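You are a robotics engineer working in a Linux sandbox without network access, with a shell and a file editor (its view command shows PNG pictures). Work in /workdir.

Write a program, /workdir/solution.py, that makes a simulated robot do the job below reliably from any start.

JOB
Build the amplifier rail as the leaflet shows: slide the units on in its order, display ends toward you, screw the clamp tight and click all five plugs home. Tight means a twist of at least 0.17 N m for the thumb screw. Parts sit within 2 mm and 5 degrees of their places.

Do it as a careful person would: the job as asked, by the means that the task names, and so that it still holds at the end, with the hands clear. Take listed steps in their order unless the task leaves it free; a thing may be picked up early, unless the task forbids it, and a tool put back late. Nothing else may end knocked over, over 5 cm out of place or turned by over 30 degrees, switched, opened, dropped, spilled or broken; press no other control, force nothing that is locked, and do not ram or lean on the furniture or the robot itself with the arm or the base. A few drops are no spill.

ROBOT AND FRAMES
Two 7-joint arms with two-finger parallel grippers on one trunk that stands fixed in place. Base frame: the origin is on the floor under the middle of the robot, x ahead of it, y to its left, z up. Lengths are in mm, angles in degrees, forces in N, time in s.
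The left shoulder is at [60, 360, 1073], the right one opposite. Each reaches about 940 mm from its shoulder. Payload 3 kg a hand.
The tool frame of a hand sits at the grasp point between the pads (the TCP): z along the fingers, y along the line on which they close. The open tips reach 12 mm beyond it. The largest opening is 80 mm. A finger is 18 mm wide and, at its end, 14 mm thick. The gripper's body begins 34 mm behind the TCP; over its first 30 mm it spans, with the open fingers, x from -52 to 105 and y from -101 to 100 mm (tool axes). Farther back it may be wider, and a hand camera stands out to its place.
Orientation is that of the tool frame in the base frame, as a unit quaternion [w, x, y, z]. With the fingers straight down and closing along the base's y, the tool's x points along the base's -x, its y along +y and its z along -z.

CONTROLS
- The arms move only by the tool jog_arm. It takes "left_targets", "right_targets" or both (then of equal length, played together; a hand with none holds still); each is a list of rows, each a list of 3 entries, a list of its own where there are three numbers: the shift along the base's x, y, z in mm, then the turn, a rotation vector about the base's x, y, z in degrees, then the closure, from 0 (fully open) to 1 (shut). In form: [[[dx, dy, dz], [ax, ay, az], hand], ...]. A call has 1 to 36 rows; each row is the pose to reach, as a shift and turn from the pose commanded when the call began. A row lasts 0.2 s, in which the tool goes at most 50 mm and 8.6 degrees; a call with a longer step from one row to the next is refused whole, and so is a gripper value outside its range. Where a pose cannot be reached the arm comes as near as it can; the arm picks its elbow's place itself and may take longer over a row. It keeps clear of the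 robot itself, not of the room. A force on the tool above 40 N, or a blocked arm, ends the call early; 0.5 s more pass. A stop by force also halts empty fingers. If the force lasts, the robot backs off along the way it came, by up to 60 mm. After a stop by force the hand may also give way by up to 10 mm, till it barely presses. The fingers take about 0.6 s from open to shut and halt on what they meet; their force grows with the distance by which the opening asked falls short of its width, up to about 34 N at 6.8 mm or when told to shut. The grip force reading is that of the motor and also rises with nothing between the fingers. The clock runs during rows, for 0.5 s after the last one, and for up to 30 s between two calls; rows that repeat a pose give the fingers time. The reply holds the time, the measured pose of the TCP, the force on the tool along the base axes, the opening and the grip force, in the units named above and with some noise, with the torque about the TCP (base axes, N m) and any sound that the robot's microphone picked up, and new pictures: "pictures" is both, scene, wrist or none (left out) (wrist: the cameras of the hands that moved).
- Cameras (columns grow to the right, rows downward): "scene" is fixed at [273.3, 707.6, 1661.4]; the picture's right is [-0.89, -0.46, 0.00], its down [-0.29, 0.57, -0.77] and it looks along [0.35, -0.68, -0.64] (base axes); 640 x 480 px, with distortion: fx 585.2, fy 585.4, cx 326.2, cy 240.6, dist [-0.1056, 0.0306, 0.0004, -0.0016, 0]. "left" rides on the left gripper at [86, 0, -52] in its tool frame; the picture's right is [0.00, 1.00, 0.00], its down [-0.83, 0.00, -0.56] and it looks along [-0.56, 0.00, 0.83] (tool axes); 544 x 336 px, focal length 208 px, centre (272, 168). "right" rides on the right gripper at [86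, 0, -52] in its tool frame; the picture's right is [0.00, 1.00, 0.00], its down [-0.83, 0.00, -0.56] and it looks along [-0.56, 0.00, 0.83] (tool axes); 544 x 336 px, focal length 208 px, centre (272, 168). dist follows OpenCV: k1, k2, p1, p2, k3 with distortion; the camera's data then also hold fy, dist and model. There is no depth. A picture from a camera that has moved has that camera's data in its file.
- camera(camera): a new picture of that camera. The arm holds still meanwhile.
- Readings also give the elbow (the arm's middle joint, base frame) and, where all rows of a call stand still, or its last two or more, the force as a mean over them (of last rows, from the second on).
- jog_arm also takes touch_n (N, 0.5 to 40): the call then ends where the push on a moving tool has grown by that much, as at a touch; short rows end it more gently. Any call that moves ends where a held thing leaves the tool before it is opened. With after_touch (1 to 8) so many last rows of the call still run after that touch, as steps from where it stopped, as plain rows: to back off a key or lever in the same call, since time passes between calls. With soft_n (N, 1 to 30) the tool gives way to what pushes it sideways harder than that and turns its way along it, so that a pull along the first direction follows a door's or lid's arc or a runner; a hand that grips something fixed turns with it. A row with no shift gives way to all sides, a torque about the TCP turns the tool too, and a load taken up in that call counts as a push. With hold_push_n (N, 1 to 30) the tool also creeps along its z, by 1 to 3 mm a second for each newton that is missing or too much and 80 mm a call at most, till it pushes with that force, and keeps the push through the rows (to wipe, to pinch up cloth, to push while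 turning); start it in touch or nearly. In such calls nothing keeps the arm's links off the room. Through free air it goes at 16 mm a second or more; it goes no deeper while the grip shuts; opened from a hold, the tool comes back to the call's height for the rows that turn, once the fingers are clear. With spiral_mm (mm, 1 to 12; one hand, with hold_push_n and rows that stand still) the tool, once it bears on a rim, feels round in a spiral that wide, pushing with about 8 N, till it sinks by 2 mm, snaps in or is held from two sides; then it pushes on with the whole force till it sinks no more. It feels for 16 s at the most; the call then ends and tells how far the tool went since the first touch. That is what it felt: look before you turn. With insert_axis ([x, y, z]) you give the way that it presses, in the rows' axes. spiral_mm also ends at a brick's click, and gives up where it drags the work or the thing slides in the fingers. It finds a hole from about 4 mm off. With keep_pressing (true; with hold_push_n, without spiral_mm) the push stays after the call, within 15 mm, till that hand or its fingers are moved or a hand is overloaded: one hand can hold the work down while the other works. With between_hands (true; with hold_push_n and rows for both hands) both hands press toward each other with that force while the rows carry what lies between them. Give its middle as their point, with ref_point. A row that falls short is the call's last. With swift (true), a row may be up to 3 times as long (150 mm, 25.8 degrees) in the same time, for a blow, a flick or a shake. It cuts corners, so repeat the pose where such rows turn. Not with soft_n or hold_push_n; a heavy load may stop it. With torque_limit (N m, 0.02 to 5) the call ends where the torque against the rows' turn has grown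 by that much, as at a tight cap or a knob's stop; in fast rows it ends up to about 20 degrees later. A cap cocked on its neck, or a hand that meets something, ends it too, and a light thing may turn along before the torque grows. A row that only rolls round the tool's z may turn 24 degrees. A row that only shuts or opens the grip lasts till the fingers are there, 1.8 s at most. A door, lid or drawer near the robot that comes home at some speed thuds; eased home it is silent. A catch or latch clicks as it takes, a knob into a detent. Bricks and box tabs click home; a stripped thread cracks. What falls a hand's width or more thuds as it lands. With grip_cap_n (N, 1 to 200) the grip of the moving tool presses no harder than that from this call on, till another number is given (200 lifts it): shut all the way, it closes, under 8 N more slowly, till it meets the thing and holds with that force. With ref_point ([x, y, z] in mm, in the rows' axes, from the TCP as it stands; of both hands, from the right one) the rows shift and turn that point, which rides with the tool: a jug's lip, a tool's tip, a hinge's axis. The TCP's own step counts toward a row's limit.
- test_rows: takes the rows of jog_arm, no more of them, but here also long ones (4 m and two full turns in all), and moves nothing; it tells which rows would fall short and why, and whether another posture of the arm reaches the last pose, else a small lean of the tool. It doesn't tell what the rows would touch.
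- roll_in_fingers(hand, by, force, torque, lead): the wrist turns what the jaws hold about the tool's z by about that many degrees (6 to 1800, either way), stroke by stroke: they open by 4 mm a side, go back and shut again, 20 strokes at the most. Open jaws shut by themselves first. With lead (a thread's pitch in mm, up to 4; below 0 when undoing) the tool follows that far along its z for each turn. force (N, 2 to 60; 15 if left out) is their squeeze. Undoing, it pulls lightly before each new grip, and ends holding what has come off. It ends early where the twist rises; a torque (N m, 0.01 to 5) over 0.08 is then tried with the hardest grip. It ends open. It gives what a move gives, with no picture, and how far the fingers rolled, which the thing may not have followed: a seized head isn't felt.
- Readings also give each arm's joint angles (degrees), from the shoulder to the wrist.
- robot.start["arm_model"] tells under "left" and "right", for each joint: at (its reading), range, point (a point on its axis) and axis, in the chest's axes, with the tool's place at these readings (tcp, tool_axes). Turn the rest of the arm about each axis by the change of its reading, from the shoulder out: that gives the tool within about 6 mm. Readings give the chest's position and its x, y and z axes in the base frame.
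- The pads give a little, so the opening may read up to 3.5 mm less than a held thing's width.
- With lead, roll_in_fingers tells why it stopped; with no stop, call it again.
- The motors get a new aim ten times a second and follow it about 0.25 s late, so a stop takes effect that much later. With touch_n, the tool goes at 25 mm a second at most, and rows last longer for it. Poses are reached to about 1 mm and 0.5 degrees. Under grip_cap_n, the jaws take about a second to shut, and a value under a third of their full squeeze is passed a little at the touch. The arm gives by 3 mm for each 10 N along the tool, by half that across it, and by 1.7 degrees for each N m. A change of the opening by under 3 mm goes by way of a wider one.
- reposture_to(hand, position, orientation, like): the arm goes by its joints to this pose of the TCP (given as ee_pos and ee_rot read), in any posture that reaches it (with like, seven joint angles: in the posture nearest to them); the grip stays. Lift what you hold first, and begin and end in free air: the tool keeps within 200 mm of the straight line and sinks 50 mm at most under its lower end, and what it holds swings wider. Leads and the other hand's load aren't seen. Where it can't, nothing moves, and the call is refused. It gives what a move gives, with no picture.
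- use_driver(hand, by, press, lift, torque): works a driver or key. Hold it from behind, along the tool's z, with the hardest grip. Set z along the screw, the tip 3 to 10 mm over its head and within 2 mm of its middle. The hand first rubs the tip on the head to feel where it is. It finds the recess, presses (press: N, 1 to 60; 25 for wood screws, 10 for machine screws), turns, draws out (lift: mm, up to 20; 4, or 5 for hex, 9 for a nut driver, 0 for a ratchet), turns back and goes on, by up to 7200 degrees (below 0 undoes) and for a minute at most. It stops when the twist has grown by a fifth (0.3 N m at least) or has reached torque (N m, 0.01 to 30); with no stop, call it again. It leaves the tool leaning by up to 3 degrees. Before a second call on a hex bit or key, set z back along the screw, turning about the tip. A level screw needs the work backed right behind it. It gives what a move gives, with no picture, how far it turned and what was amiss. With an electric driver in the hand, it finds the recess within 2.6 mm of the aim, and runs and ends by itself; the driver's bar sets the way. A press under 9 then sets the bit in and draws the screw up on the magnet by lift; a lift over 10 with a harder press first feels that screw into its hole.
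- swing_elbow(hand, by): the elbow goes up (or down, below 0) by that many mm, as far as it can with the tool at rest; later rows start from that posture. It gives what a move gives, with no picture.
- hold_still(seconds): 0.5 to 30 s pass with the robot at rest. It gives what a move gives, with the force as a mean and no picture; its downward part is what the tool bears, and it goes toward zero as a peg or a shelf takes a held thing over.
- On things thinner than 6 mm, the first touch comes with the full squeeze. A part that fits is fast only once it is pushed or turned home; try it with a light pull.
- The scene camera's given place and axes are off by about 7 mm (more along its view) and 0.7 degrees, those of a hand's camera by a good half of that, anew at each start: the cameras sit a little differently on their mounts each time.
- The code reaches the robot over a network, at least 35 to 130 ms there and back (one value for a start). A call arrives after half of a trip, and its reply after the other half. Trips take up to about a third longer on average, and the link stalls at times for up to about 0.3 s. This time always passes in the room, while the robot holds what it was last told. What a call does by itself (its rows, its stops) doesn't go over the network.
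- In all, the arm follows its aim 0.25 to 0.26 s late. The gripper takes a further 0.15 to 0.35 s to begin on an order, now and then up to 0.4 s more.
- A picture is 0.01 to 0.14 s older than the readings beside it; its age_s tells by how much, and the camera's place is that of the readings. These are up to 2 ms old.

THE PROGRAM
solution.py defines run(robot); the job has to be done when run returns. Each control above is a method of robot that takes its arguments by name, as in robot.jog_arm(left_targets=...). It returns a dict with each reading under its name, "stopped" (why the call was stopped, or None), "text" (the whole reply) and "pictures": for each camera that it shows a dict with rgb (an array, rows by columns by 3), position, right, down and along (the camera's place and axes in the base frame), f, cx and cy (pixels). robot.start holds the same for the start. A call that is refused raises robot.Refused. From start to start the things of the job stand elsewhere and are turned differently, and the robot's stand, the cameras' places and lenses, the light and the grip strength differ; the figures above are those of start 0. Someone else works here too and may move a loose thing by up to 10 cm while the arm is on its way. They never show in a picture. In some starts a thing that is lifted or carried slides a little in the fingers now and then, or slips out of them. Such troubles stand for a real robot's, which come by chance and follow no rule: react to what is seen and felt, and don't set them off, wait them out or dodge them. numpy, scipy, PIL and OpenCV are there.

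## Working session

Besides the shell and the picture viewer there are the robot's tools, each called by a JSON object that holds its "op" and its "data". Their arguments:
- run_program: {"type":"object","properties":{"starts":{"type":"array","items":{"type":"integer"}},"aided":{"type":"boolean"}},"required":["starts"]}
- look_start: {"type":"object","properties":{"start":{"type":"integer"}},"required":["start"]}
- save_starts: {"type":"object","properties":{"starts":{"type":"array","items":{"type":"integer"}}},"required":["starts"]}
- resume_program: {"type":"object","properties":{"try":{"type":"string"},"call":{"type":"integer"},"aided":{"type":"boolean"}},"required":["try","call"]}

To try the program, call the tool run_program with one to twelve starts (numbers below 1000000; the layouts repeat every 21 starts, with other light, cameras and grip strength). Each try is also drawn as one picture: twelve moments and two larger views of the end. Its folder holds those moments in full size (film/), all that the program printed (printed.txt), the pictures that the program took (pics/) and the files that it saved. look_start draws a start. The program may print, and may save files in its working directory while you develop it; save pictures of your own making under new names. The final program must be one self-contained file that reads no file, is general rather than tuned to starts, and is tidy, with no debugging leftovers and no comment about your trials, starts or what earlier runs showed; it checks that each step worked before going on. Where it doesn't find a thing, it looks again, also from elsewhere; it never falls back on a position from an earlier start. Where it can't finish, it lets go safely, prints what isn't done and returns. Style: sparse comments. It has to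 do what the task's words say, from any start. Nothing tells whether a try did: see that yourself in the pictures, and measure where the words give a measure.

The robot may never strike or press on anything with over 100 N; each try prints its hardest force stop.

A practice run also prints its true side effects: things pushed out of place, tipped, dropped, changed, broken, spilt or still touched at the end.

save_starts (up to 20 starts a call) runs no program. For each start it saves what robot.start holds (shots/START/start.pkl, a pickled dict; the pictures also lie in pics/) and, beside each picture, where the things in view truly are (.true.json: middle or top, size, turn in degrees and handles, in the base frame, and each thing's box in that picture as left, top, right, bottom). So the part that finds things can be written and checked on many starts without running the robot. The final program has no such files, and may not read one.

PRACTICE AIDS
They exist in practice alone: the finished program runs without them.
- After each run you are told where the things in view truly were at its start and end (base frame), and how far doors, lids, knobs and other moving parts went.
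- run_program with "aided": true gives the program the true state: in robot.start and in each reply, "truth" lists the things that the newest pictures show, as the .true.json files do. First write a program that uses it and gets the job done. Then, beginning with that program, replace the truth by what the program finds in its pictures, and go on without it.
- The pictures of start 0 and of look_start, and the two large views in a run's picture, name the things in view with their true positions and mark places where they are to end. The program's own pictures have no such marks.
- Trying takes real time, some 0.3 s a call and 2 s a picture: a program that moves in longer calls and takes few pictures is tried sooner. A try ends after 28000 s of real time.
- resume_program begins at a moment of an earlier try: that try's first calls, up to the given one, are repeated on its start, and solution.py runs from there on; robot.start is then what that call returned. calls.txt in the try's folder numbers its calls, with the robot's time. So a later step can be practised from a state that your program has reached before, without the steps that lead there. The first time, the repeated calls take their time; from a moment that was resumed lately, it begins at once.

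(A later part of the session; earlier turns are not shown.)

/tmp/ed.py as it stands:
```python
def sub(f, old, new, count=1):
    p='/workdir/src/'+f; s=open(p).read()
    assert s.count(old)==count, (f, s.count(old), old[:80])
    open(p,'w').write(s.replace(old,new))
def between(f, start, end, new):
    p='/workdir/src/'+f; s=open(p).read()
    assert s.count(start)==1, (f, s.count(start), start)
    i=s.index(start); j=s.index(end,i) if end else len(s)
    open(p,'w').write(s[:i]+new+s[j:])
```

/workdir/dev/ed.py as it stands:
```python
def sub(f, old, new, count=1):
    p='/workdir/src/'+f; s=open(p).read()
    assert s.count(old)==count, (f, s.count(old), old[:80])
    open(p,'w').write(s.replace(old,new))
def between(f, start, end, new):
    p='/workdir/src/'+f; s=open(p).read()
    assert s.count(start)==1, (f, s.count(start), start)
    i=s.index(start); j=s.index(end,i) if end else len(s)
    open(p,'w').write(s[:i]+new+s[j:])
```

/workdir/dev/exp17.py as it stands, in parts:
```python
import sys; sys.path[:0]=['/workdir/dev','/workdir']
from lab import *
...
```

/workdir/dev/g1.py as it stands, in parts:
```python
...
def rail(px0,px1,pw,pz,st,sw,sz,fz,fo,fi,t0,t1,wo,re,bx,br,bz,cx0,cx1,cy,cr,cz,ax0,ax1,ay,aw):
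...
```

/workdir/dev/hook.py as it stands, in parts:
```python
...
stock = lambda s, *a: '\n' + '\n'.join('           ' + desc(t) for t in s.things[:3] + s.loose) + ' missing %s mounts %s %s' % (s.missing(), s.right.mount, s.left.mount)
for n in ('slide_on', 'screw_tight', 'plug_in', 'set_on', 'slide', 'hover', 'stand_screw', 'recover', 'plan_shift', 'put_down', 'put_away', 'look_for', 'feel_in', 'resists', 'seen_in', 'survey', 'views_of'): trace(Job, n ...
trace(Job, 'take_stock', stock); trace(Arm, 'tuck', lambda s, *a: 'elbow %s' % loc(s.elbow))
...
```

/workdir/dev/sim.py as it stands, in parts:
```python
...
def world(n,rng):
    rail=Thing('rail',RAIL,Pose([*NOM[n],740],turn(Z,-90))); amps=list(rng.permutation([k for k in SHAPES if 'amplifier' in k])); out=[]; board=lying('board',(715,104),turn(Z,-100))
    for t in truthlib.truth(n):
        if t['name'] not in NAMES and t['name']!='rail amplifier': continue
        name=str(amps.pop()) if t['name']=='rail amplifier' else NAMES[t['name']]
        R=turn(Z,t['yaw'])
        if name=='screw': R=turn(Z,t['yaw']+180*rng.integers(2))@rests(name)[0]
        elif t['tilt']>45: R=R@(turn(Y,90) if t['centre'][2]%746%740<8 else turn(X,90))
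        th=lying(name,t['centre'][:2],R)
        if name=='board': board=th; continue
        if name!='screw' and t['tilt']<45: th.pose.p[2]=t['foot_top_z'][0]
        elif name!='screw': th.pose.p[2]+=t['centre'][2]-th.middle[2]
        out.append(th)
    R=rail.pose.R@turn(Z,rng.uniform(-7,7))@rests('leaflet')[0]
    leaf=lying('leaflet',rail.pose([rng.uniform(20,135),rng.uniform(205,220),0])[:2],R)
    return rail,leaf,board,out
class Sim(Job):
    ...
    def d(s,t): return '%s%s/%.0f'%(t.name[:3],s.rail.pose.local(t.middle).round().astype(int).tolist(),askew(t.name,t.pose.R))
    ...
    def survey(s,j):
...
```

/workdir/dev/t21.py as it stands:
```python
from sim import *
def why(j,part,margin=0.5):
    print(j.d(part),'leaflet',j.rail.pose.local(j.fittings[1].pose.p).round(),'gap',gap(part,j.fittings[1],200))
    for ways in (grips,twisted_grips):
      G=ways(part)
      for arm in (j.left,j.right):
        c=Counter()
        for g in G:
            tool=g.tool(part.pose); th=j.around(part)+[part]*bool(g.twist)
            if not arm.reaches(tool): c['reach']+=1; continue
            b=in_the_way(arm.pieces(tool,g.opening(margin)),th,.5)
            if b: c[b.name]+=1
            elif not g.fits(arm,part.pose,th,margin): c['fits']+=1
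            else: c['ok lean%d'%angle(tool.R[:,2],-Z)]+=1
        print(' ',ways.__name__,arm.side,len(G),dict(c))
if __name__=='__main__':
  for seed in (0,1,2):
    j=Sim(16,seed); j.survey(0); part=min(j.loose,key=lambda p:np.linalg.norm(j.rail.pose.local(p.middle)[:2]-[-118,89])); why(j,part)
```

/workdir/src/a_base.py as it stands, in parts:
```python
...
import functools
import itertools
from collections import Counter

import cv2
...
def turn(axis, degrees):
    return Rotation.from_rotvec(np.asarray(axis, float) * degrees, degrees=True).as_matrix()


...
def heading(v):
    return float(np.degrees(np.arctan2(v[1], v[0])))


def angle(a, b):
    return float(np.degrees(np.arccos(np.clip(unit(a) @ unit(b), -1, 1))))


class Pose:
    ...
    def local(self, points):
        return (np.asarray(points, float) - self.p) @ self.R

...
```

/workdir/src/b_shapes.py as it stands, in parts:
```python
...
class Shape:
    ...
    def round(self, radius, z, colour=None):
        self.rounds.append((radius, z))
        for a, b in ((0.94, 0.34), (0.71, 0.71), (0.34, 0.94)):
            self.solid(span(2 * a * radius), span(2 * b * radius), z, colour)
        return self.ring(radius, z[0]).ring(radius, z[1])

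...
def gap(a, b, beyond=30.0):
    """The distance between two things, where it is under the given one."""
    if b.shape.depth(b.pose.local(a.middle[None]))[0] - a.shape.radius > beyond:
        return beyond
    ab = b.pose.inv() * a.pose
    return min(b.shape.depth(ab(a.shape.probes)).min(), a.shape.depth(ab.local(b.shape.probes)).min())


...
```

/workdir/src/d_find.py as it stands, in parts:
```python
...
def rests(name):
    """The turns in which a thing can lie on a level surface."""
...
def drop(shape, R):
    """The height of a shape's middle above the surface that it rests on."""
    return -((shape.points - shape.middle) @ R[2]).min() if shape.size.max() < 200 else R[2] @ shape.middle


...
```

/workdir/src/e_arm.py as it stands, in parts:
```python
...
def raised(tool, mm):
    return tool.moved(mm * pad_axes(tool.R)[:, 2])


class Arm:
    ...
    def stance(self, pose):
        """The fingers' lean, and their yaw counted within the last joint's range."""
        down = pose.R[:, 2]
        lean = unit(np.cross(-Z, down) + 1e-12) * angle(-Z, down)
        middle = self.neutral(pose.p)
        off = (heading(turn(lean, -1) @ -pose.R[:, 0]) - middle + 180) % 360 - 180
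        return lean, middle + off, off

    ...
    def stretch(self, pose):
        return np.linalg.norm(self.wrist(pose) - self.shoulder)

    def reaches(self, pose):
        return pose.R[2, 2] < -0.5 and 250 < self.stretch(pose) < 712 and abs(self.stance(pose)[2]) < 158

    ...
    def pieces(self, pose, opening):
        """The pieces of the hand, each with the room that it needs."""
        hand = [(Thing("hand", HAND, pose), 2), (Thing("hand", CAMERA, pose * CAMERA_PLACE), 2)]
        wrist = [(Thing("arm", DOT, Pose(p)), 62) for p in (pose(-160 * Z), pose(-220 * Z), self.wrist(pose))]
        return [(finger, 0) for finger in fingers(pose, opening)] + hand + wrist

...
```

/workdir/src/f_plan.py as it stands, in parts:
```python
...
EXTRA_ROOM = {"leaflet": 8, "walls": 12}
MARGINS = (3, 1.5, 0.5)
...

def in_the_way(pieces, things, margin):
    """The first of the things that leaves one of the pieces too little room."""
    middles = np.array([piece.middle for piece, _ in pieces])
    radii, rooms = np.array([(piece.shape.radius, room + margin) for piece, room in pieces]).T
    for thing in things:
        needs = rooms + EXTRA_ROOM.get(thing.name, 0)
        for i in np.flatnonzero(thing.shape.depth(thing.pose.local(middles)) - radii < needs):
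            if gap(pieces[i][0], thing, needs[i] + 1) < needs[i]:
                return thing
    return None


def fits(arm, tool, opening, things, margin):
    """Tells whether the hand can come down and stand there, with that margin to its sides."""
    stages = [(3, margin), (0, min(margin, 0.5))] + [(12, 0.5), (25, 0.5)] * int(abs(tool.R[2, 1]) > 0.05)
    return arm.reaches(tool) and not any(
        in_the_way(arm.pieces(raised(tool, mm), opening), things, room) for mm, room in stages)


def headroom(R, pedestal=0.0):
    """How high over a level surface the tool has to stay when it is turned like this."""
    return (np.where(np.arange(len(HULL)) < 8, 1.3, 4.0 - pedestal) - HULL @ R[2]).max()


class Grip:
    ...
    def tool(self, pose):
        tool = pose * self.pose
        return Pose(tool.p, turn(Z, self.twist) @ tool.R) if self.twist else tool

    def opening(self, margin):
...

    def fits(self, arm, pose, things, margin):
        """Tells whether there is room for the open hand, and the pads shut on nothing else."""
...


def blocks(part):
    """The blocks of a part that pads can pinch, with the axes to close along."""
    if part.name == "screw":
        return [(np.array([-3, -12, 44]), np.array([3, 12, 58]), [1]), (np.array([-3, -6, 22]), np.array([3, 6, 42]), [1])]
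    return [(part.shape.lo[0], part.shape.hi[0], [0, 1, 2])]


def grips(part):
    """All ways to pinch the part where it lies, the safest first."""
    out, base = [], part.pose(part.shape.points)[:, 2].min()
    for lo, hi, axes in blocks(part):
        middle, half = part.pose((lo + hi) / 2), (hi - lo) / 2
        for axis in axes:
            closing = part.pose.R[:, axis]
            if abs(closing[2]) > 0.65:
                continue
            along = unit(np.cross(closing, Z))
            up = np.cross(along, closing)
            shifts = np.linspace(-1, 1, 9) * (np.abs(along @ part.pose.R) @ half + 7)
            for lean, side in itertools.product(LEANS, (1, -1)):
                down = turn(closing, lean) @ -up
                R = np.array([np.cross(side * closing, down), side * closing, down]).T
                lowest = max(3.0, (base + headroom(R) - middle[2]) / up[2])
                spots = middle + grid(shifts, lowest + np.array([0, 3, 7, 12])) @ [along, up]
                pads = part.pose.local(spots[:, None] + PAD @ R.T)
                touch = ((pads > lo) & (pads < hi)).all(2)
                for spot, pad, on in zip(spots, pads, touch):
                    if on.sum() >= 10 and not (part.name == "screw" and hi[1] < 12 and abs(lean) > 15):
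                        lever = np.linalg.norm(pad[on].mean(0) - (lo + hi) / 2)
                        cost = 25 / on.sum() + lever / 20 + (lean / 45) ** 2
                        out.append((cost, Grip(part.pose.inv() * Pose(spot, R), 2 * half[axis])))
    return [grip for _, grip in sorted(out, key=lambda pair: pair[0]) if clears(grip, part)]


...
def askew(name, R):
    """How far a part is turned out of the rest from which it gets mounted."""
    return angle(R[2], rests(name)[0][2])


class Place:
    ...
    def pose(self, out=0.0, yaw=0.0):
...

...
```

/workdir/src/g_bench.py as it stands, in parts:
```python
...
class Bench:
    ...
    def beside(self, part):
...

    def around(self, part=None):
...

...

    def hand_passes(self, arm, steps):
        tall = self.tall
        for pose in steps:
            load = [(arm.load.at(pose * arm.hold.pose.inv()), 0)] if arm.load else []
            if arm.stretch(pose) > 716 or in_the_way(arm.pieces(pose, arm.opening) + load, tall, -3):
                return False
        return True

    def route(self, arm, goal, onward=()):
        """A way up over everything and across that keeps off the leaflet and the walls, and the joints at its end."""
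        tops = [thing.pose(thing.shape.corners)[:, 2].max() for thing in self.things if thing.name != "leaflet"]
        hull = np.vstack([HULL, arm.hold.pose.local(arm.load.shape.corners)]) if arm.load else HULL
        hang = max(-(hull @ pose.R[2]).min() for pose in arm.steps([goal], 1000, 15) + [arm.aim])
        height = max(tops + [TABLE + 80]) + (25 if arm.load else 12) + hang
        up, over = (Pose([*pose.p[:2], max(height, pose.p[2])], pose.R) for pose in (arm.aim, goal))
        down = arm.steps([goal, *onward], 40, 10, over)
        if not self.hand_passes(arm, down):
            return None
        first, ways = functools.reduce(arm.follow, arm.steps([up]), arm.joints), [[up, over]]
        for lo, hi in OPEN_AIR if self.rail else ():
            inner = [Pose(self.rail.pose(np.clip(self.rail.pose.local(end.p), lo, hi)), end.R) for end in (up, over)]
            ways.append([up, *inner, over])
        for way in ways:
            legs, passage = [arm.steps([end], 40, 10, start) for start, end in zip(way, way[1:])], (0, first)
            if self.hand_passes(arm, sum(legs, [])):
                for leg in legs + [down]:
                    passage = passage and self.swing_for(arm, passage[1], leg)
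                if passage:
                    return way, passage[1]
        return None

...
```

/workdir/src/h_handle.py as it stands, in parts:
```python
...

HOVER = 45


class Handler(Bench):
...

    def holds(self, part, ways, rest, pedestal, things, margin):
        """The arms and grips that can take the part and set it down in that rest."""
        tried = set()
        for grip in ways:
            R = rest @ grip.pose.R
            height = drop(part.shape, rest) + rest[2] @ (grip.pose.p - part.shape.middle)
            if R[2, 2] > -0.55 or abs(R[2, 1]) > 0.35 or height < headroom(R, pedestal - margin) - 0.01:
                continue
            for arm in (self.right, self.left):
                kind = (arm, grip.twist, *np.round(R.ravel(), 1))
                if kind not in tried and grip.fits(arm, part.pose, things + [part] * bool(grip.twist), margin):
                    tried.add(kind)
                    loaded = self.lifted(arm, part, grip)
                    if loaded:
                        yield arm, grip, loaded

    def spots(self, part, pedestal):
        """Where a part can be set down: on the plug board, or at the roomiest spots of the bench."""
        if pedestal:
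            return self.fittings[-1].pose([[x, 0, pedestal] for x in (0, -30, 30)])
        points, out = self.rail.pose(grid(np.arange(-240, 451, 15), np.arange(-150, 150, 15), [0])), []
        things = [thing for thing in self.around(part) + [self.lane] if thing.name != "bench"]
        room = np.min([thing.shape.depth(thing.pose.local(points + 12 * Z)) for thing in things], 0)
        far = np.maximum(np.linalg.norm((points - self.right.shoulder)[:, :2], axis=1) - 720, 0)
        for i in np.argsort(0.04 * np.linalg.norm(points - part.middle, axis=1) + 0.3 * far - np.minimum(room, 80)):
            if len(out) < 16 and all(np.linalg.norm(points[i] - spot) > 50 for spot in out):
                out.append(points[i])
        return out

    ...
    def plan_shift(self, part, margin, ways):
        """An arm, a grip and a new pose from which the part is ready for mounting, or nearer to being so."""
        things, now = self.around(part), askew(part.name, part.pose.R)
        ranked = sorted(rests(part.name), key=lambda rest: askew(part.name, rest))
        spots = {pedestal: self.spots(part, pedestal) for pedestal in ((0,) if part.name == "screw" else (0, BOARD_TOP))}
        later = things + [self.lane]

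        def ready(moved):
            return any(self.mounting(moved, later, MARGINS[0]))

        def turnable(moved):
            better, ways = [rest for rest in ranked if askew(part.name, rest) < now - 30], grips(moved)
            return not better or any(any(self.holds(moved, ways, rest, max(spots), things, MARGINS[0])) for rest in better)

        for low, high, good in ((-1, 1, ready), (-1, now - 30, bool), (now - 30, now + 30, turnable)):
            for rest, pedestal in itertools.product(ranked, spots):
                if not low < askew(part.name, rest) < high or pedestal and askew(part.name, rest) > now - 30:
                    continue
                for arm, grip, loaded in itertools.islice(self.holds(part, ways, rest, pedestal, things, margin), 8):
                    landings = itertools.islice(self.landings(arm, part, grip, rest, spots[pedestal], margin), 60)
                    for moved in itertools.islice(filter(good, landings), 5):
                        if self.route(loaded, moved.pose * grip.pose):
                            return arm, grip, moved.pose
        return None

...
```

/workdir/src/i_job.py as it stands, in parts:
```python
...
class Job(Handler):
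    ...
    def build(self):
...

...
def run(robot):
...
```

```bash
cd /workdir/dev; cat > /tmp/e3.py <<'E'
import sys; sys.path.insert(0,'/workdir/dev')
from ed import *
between('f_plan.py','def blocks(','def grips(','''def blocks(part):
    """The blocks of a part that pads can pinch, with the axes to close along."""
    body = (part.shape.lo[0], part.shape.hi[0], [0, 1, 2])
    if part.name == "screw":
        boxes = [((-3, -12, 44), (3, 12, 58), [1]), ((-3, -6, 22), (3, 6, 42), [1])]
    elif "plug" in part.name:
        boxes = [body, (part.shape.lo[1], [*part.shape.hi[1, :2], part.shape.hi[0, 2]], [2])]
    else:
        boxes = [body]
    return [(np.array(lo), np.array(hi), axes) for lo, hi, axes in boxes]


''')
sub('f_plan.py','if on.sum() >= 10 and not (part.name == "screw" and hi[1] < 12 and abs(lean) > 15):','if on.sum() >= 8:')
sub('f_plan.py','''        needs = rooms + EXTRA_ROOM.get(thing.name, 0)
''','''        needs = rooms + EXTRA_ROOM.get(thing.name, 0) * (np.clip(margin / 1.5, 0, 1) if sparing else 1)
''')
E
sed -i '$d' /tmp/e3.py; sed -i '$d' /tmp/e3.py; sed -i '$d' /tmp/e3.py; python /tmp/e3.py; python - <<'E'
s=open('sim.py').read()
s=s.replace("R=turn(Z,t['yaw']+180*rng.integers(2))@rests(name)[0]","R=turn(Z,t['yaw']-90)@rests(name)[0]")
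s=s.replace("elif t['tilt']>45: R=R@(","elif t['tilt']>45: R=turn(Z,227 if n==16 else rng.uniform(0,360))@(")
s=s.replace("    return rail,leaf,board,out","""    if n in LEAF: leaf.pose=rail.pose*Pose([*LEAF[n][:2],0],turn(Z,LEAF[n][2])@rests('leaflet')[0])
    return rail,leaf,board,out""")
s=s.replace("NAMES=","LEAF={1:(38,130,-1),3:(74,115,1),4:(131,81,-5),5:(21,133,-1),6:(106,129,-1),8:(88,127,3),9:(126,126,3),10:(96,137,-2),16:(85,106,0)}\nNAMES=",1)
open('sim.py','w').write(s)
E
export OMP_NUM_THREADS=1 OPENBLAS_NUM_THREADS=1; cat > t22.py <<'E'
from t21 import *
j=Sim(16,0); j.survey(0); part=min(j.loose,key=lambda p:np.linalg.norm(j.rail.pose.local(p.middle)[:2]-[-118,89]))
why(j,part)
EXTRA_ROOM['leaflet']=0; why(j,part)
for ways in (grips,twisted_grips):
    best={}
    for g in ways(part):
        t=g.tool(part.pose); k=(int(g.width),round(angle(t.R[:,2],-Z)),g.twist); s=j.left.stretch(t)
        b=in_the_way(j.left.pieces(t,g.opening(.5)),j.around(part),.5)
        if k not in best or s<best[k][0]: best[k]=(round(s),round(heading(t.R[:,2])),round(j.left.stance(t)[2]),b and b.name)
    print({k:v for k,v in sorted(best.items()) if v[0]<720})
E
python t22.py
```

```text
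whi[-118, 89, 5]/90 leaflet [ 85. 106.   0.] gap 4.858629024808709
  grips left 284 {'reach': 273, 'leaflet': 11}
  grips right 284 {'reach': 283, 'leaflet': 1}
  twisted_grips left 1136 {'reach': 1098, 'leaflet': 20, 'board': 15, 'ok lean29': 1, 'rail': 2}
  twisted_grips right 1136 {'reach': 1132, 'leaflet': 3, 'rail': 1}
whi[-118, 89, 5]/90 leaflet [ 85. 106.   0.] gap 4.858629024808709
  grips left 284 {'reach': 273, 'leaflet': 5, 'board': 6}
  grips right 284 {'reach': 283, 'leaflet': 1}
  twisted_grips left 1136 {'reach': 1098, 'ok lean29': 2, 'board': 32, 'leaflet': 2, 'rail': 2}
  twisted_grips right 1136 {'reach': 1132, 'board': 3, 'rail': 1}
{(24, 30, 0.0): (714, -43, 24, 'board'), (24, 35, 0.0): (707, -43, -156, 'board'), (24, 40, 0.0): (703, -43, -156, 'board'), (24, 45, 0.0): (697, -43, -156, 'board'), (24, 50, 0.0): (695, -43, -156, 'board')}
{(18, 35, -30): (719, 17, -95, 'board'), (18, 40, -30): (715, 17, -95, 'board'), (18, 45, -30): (710, 17, -95, 'board'), (18, 50, -30): (707, 17, -95, 'rail'), (24, 30, 15): (710, -28, -141, None), (24, 30, 30): (711, -13, 54, 'board'), (24, 35, -15): (717, -58, -171, 'leaflet'), (24, 35, 15): (704, -28, -141, 'board'), (24, 35, 30): (704, -13, -126, 'board'), (24, 40, -15): (712, -58, -171, 'leaflet'), (24, 40, 15): (699, -28, -141, 'board'), (24, 40, 30): (700, -13, -126, 'board'), (24, 45, -15): (705, -58, -171, 'leaflet'), (24, 45, 15): (694, -28, -141, 'board'), (24, 45, 30): (695, -13, -126, 'board'), (24, 50, -15): (702, -58, -171, 'leaflet'), (24, 50, 15): (695, -28, -141, 'board'), (24, 50, 30): (694, -13, -126, 'board')}
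```

```bash
cd /workdir/dev; cat > /tmp/e4.py <<'E'
import sys; sys.path.insert(0,'/workdir/dev')
from ed import *
sub('f_plan.py','def in_the_way(pieces, things, margin):','def in_the_way(pieces, things, margin, caution=1.0):')
sub('f_plan.py','needs = rooms + EXTRA_ROOM.get(thing.name, 0)','needs = rooms + caution * EXTRA_ROOM.get(thing.name, 0)')
between('f_plan.py','    return arm.reaches(tool) and not any(','def headroom(','''    caution = 1 if margin >= 1 else 0.35
    return arm.reaches(tool) and not any(
        in_the_way(arm.pieces(raised(tool, mm), opening), things, room, caution) for mm, room in stages)


''')
sub('g_bench.py','''    def hand_passes(self, arm, steps):''','''    def hand_passes(self, arm, steps, caution):''')
sub('g_bench.py','load, tall, -3):','load, tall, 0, caution):')
sub('g_bench.py','self.hand_passes(arm, down):','self.hand_passes(arm, down, 0.25):')
sub('g_bench.py','self.hand_passes(arm, sum(legs, [])):','self.hand_passes(arm, sum(legs, []), 0.6):')
between('h_handle.py','    def holds(','    def spots(','''    def holds(self, part, ways, things, margin):
        """Gives a function that lists the arms and grips that can take the part and set it down in a rest."""
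        @functools.cache
        def room_for(arm, grip):
            return grip.fits(arm, part.pose, things + [part] * bool(grip.twist), margin)

        lifted = functools.cache(lambda arm, grip: self.lifted(arm, part, grip))

        def for_rest(rest, pedestal):
            tried, middle = set(), drop(part.shape, rest) - rest[2] @ part.shape.middle
            for grip in ways:
                R = rest @ grip.pose.R
                if R[2, 2] > -0.55 or abs(R[2, 1]) > 0.35:
                    continue
                if middle + rest[2] @ grip.pose.p < headroom(R, pedestal - margin) - 0.01:
                    continue
                for arm in (self.right, self.left):
                    kind = (arm, grip.twist, *np.round(R.ravel(), 1))
                    if kind not in tried and room_for(arm, grip):
                        tried.add(kind)
                        if lifted(arm, grip):
                            yield arm, grip, lifted(arm, grip)

        return for_rest

''')
sub('h_handle.py','''        later = things + [self.lane]
''','''        later, holds = things + [self.lane], self.holds(part, ways, things, margin)
''')
sub('h_handle.py','''            better, ways = [rest for rest in ranked if askew(part.name, rest) < now - 30], grips(moved)
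            return not better or any(any(self.holds(moved, ways, rest, max(spots), things, MARGINS[0])) for rest in better)
''','''            better = [rest for rest in ranked if askew(part.name, rest) < now - 30]
            then = self.holds(moved, grips(moved) if better else [], things, MARGINS[0])
            return not better or any(any(then(rest, max(spots))) for rest in better)
''')
sub('h_handle.py','itertools.islice(self.holds(part, ways, rest, pedestal, things, margin), 8)','itertools.islice(holds(rest, pedestal), 8)')
E
python /tmp/e4.py; export OMP_NUM_THREADS=1 OPENBLAS_NUM_THREADS=1; (timeout 570 python sim.py 0 1 2 3 4 5 6 7 8 9 > /tmp/a.txt 2>&1 &); timeout 560 python sim.py 10 11 12 13 14 15 16 17 18 19 >/tmp/b.txt 2>&1; sleep 20; cat /tmp/a.txt /tmp/b.txt | python -c "
import sys
for l in sys.stdin:
    p=l.strip().split(' | '); print(p[0],len(p)-1,'shifts',' | '.join(x for x in p[1:] if ' m3 ' not in x))"
```

```text
0 45s longest 6s sim 739s tucks 4 links 14 9 shifts SHIFT r end[355, 183, 18]/0 m1.5 lean35 tw-15->end[375, -45, 18]/0
1 31s longest 2s sim 582s tucks 1 links 20 5 shifts 
2 36s longest 4s sim 655s tucks 2 links 16 7 shifts 
3 32s longest 3s sim 538s tucks 2 links 20 4 shifts SHIFT r scr[-48, 65, 9]/0 m1.5 lean15->scr[-195, -150, 9]/0
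4 37s longest 2s sim 581s tucks 2 links 15 5 shifts 
5 36s longest 2s sim 611s tucks 4 links 31 5 shifts 
6 32s longest 3s sim 557s tucks 4 links 16 5 shifts (overlap scr[125, 35, 9]/0) | SHIFT r scr[125, 35, 9]/0 m1.5 lean0->scr[-75, -150, 9]/0
7 42s longest 3s sim 720s tucks 2 links 16 9 shifts 
8 40s longest 6s sim 591s tucks 3 links 23 5 shifts SHIFT r end[356, 166, 18]/0 m1.5 lean45 tw-45->end[360, 0, 18]/0
9 31s longest 4s sim 598s tucks 4 links 25 6 shifts SHIFT r whi[-44, 14, 5]/90 m1.5 lean0 tw-30->whi[-165, -135, 5]/90
10 34s longest 2s sim 570s tucks 4 links 48 5 shifts 
11 65s longest 34s sim 541s tucks 1 links 25 3 shifts SHIFT r whi[-93, -74, 12]/0 m1.5 lean15 tw-30->whi[-225, -150, 12]/0
12 38s longest 6s sim 596s tucks 4 links 41 5 shifts SHIFT r gre[-33, 89, 12]/0 m1.5 lean30->gre[-180, -150, 12]/0
13 41s longest 3s sim 643s tucks 2 links 21 7 shifts 
14 36s longest 5s sim 570s tucks 3 links 20 5 shifts SHIFT r scr[137, -34, 9]/0 m1.5 lean0->scr[285, -150, 9]/0
15 44s longest 4s sim 625s tucks 6 links 51 6 shifts SHIFT r whi[-14, 67, 5]/90 m1.5 lean0 tw-15->whi[-165, -150, 5]/90
16 32s longest 3s sim 568s tucks 1 links 30 5 shifts SHIFT l whi[-118, 89, 5]/90 m1.5 lean30 tw30->whi[-30, -150, 5]/90
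17 27s longest 2s sim 568s tucks 2 links 20 5 shifts 
18 38s longest 4s sim 689s tucks 2 links 16 8 shifts SHIFT r whi[-56, -20, 5]/90 m1.5 lean0 tw-15->whi[0, -150, 5]/90 | SHIFT l scr[-172, 82, 9]/0 m1.5 lean30 tw-45->scr[90, -150, 9]/0
19 31s longest 2s sim 642s tucks 1 links 17 7 shifts SHIFT r scr[-58, 66, 9]/0 m0.5 lean15->scr[-120, -150, 9]/0
```

```bash
cd /workdir/dev; export OMP_NUM_THREADS=1 OPENBLAS_NUM_THREADS=1; cat > t24.py <<'E'
from sim import *
import cProfile,pstats
j=Sim(11,0); ps=Job.plan_shift
def timed(s,part,margin,ways):
    t=time.time(); r=ps(s,part,margin,ways); print(s.d(part),margin,len(ways),bool(r),'%.1f'%(time.time()-t)); return r
Sim.plan_shift=timed
cProfile.run('j.build()','/tmp/p'); pstats.Stats('/tmp/p').sort_stats('cumtime').print_stats(22)
E
python t24.py | cut -c1-150 | grep -v '^$'
```

```text
scr[-63, -188, 9]/0 3 487 True 0.4
whi[-93, -74, 12]/0 3 1434 False 6.3
whi[-93, -74, 12]/0 1.5 1434 False 6.7
whi[-93, -74, 12]/0 0.5 1434 False 5.5
whi[-93, -74, 12]/0 1.5 8560 True 14.9
gre[-273, -20, 12]/0 3 1468 True 0.4
Tue Dec 22 01:43:02 2026    /tmp/p
         18252461 function calls (18251147 primitive calls) in 72.572 seconds
   Ordered by: cumulative time
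   List reduced from 330 to 22 due to restriction <22>
   ncalls  tottime  percall  cumtime  percall filename:lineno(function)
        1    0.000    0.000   72.572   72.572 {built-in method builtins.exec}
        1    0.000    0.000   72.572   72.572 <string>:1(<module>)
        1    0.000    0.000   72.572   72.572 /workdir/src/i_job.py:240(build)
       14    0.000    0.000   72.570    5.184 /workdir/dev/sim.py:68(insist)
       13    0.000    0.000   68.322    5.256 /workdir/src/i_job.py:245(<lambda>)
       13    0.001    0.000   66.627    5.125 /workdir/src/i_job.py:48(take)
       13    0.001    0.000   60.300    4.638 /workdir/src/h_handle.py:265(fetch)
        5    0.000    0.000   47.543    9.509 /workdir/dev/sim.py:64(plug_in)
    16733    0.181    0.000   39.463    0.002 /workdir/src/f_plan.py:50(fits)
        6    0.012    0.002   39.262    6.544 /workdir/src/h_handle.py:223(shift)
    16733    0.240    0.000   37.413    0.002 /workdir/src/f_plan.py:24(fits)
12211/12157    0.031    0.000   34.366    0.003 {built-in method builtins.any}
        6    0.002    0.000   34.173    5.696 /workdir/dev/t24.py:4(timed)
        6    0.001    0.000   34.169    5.695 /workdir/src/h_handle.py:110(plan_shift)
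       12    0.632    0.053   33.159    2.763 /workdir/src/h_handle.py:68(for_rest)
    16272    0.105    0.000   31.302    0.002 /workdir/src/h_handle.py:62(room_for)
    23037    0.216    0.000   31.058    0.001 /workdir/src/f_plan.py:28(<genexpr>)
    17200    1.736    0.000   26.700    0.002 /workdir/src/f_plan.py:12(in_the_way)
   151904    7.868    0.000   19.435    0.000 /workdir/src/b_shapes.py:52(depth)
    28220    0.540    0.000   18.479    0.001 /workdir/src/b_shapes.py:122(gap)
    54/50    0.005    0.000   18.253    0.365 /workdir/src/g_bench.py:109(travel)
     6876    0.754    0.000   16.771    0.002 /workdir/src/e_arm.py:82(follow)
```

```bash
cd /workdir/dev; cat > /tmp/e5.py <<'E'
import sys; sys.path.insert(0,'/workdir/dev')
from ed import *
sub('h_handle.py','''set it down in a rest."""
        @functools.cache
''','''set it down in a rest."""
        things = sorted(things, key=lambda thing: 50 if thing.name == "bench" else gap(part, thing, 150))

        @functools.cache
''')
s=open('/workdir/dev/hook.py').read()
s=s.replace("'survey', 'views_of')","'survey', 'views_of', 'blockers', 'confirm')")
open('/workdir/dev/hook.py','w').write(s)
E
python /tmp/e5.py; export OMP_NUM_THREADS=1 OPENBLAS_NUM_THREADS=1; (timeout 500 python sim.py 11 0:10 1:10 2:10 3:10 4:10 5:10 > /tmp/a.txt 2>&1 &); timeout 500 python sim.py 6:10 7:10 8:10 9:10 10:10 12:10 >/tmp/b.txt 2>&1; sleep 30; cat > short.py <<'E'
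import sys
for l in sys.stdin:
    p=l.strip().split(' | '); print(p[0],len(p)-1,'shifts',' | '.join(x for x in p[1:] if ' m3 ' not in x))
E
cat /tmp/a.txt /tmp/b.txt | python short.py; cd ..; ./build.sh dev/hook.py
```

```text
11 51s longest 19s sim 541s tucks 1 links 25 3 shifts SHIFT r whi[-93, -74, 12]/0 m1.5 lean15 tw-30->whi[-225, -150, 12]/0
0:10 51s longest 3s sim 887s tucks 5 links 14 14 shifts 
1:10 37s longest 5s sim 659s tucks 4 links 20 7 shifts SHIFT r whi[105, 104, 12]/180 m1.5 lean45 tw-15->whi[-139, -10, 35]/90
2:10 37s longest 6s sim 704s tucks 2 links 16 11 shifts !!the white plug cannot be gripped where it lies | FAIL
3:10 35s longest 3s sim 801s tucks 5 links 10 11 shifts SHIFT r scr[-48, 65, 9]/0 m1.5 lean15->scr[255, -45, 9]/0
4:10 41s longest 5s sim 730s tucks 4 links 21 9 shifts 
5:10 46s longest 2s sim 858s tucks 4 links 33 12 shifts 
2011 solution.py
```

```bash
cd /workdir/dev; export OMP_NUM_THREADS=1 OPENBLAS_NUM_THREADS=1; cat > t24.py <<'E'
from t21 import *
import faulthandler
n,seed=map(int,sys.argv[1].split(':')); faulthandler.dump_traceback_later(int(sys.argv[2]),exit=True)
j=Sim(n,seed); ps=Job.plan_shift
def timed(s,part,margin,ways):
    t=time.time(); r=ps(s,part,margin,ways); print(s.d(part),margin,len(ways),bool(r),'%.1f'%(time.time()-t),flush=True)
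    if not r and margin==.5 and ways and ways[0].twist: why(s,part); print('  near',[(s.d(o),round(gap(o,part),1)) for o in s.beside(part) if gap(o,part)<30])
    return r
Sim.plan_shift=timed
j.build()
E
(python t24.py 2:10 200 > /tmp/a.txt 2>&1 &); python t24.py 6:10 100 2>&1 | cut -c1-200; cut -c1-300 /tmp/a.txt
```

```text
whi[132, -82, 5]/90 3 282 True 0.8
scr[175, 101, 29]/101 3 664 False 1.0
scr[175, 101, 29]/101 1.5 664 False 1.0
scr[175, 101, 29]/101 0.5 664 False 0.9
Timeout (0:01:40)!
Thread 0x00007f4467f18780 (most recent call first):
  File "/workdir/src/f_plan.py", line 15 in in_the_way
  File "/workdir/src/f_plan.py", line 29 in <genexpr>
  File "/workdir/src/f_plan.py", line 28 in fits
  File "/workdir/src/f_plan.py", line 53 in fits
  File "/workdir/src/h_handle.py", line 109 in landings
  File "/workdir/src/h_handle.py", line 133 in plan_shift
  File "/workdir/dev/t24.py", line 6 in timed
  File "/workdir/src/h_handle.py", line 228 in shift
  File "/workdir/src/h_handle.py", line 247 in free
  File "/workdir/src/h_handle.py", line 261 in clear_lane
  File "/workdir/src/h_handle.py", line 274 in fetch
  File "/workdir/src/i_job.py", line 57 in take
  File "/workdir/src/i_job.py", line 96 in slide_on
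  File "/workdir/src/i_job.py", line 245 in <lambda>
  File "/workdir/dev/sim.py", line 70 in insist
  File "/workdir/src/i_job.py", line 245 in build
  File "/workdir/dev/t24.py", line 10 in <module>
whi[137, -30, 18]/0 3 1434 True 1.1
end[191, 63, 18]/0 3 1560 True 0.4
blu[115, -93, 19]/0 3 1556 True 0.3
whi[17, 64, 5]/90 3 284 False 0.3
whi[17, 64, 5]/90 1.5 284 False 0.4
whi[17, 64, 5]/90 0.5 284 False 0.3
whi[17, 64, 5]/90 1.5 1136 False 1.0
whi[17, 64, 5]/90 0.5 1136 False 1.3
whi[17, 64, 5]/90 leaflet [ 70. 124.   0.] gap 44.74292148426133
  grips left 284 {'reach': 273, 'rail': 11}
  grips right 284 {'reach': 215, 'rail': 69}
  twisted_grips left 1136 {'reach': 1100, 'rail': 36}
  twisted_grips right 1136 {'reach': 884, 'rail': 252}
  near [('rai[76, 0, 23]/0', np.float64(3.2))]
scr[-72, -117, 9]/0 3 487 True 2.1
red[-11, -177, 19]/180 3 1586 True 0.3
red[150, -150, 36]/90 3 668 True 0.4
whi[50, -142, 9]/90 3 886 True 0.3
whi[-111, 77, 12]/0 3 1434 True 0.3
whi[17, 64, 5]/90 3 284 False 0.4
whi[17, 64, 5]/90 1.5 284 False 0.3
whi[17, 64, 5]/90 0.5 284 False 0.4
whi[17, 64, 5]/90 1.5 1136 False 1.1
whi[17, 64, 5]/90 0.5 1136 False 1.2
whi[17, 64, 5]/90 leaflet [ 70. 124.   0.] gap 44.74292148426133
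  grips left 284 {'reach': 273, 'rail': 11}
  grips right 284 {'reach': 215, 'rail': 69}
  twisted_grips left 1136 {'reach': 1100, 'rail': 36}
  twisted_grips right 1136 {'reach': 884, 'rail': 252}
  near [('rai[76, 0, 23]/0', np.float64(3.2)), ('gat[12, 0, 33]/0', np.float64(16.0)), ('blu[30, 0, 34]/0', np.float64(16.0)), ('red[42, 0, 34]/0', np.float64(19.6)), ('yel[54, 0, 34]/0', np.float64(28.3))]
gre[-255, -11, 12]/0 3 1468 True 0.2
```

```bash
cd /workdir/dev; cat > /tmp/e6.py <<'E'
import sys; sys.path.insert(0,'/workdir/dev')
from ed import *
sub('a_base.py','import itertools\n','import itertools\nimport time\n')
sub('h_handle.py','''            for rest, pedestal in itertools.product(ranked, spots):
                if not low''','''            deadline = time.process_time() + PATIENCE
            for rest, pedestal in itertools.product(ranked, spots):
                if not low''')
sub('h_handle.py','''                    for moved in itertools.islice(filter(good, landings), 5):
''','''                    landings = itertools.takewhile(lambda _: time.process_time() < deadline, landings)
                    for moved in itertools.islice(filter(good, landings), 5):
''')
sub('h_handle.py','HOVER = 45\n','HOVER, PATIENCE = 45, 15\n')
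E
python /tmp/e6.py; cd ..; ./build.sh dev/hook.py; python -c "import solution"; rm -f log.txt
```

```text
2014 solution.py
```

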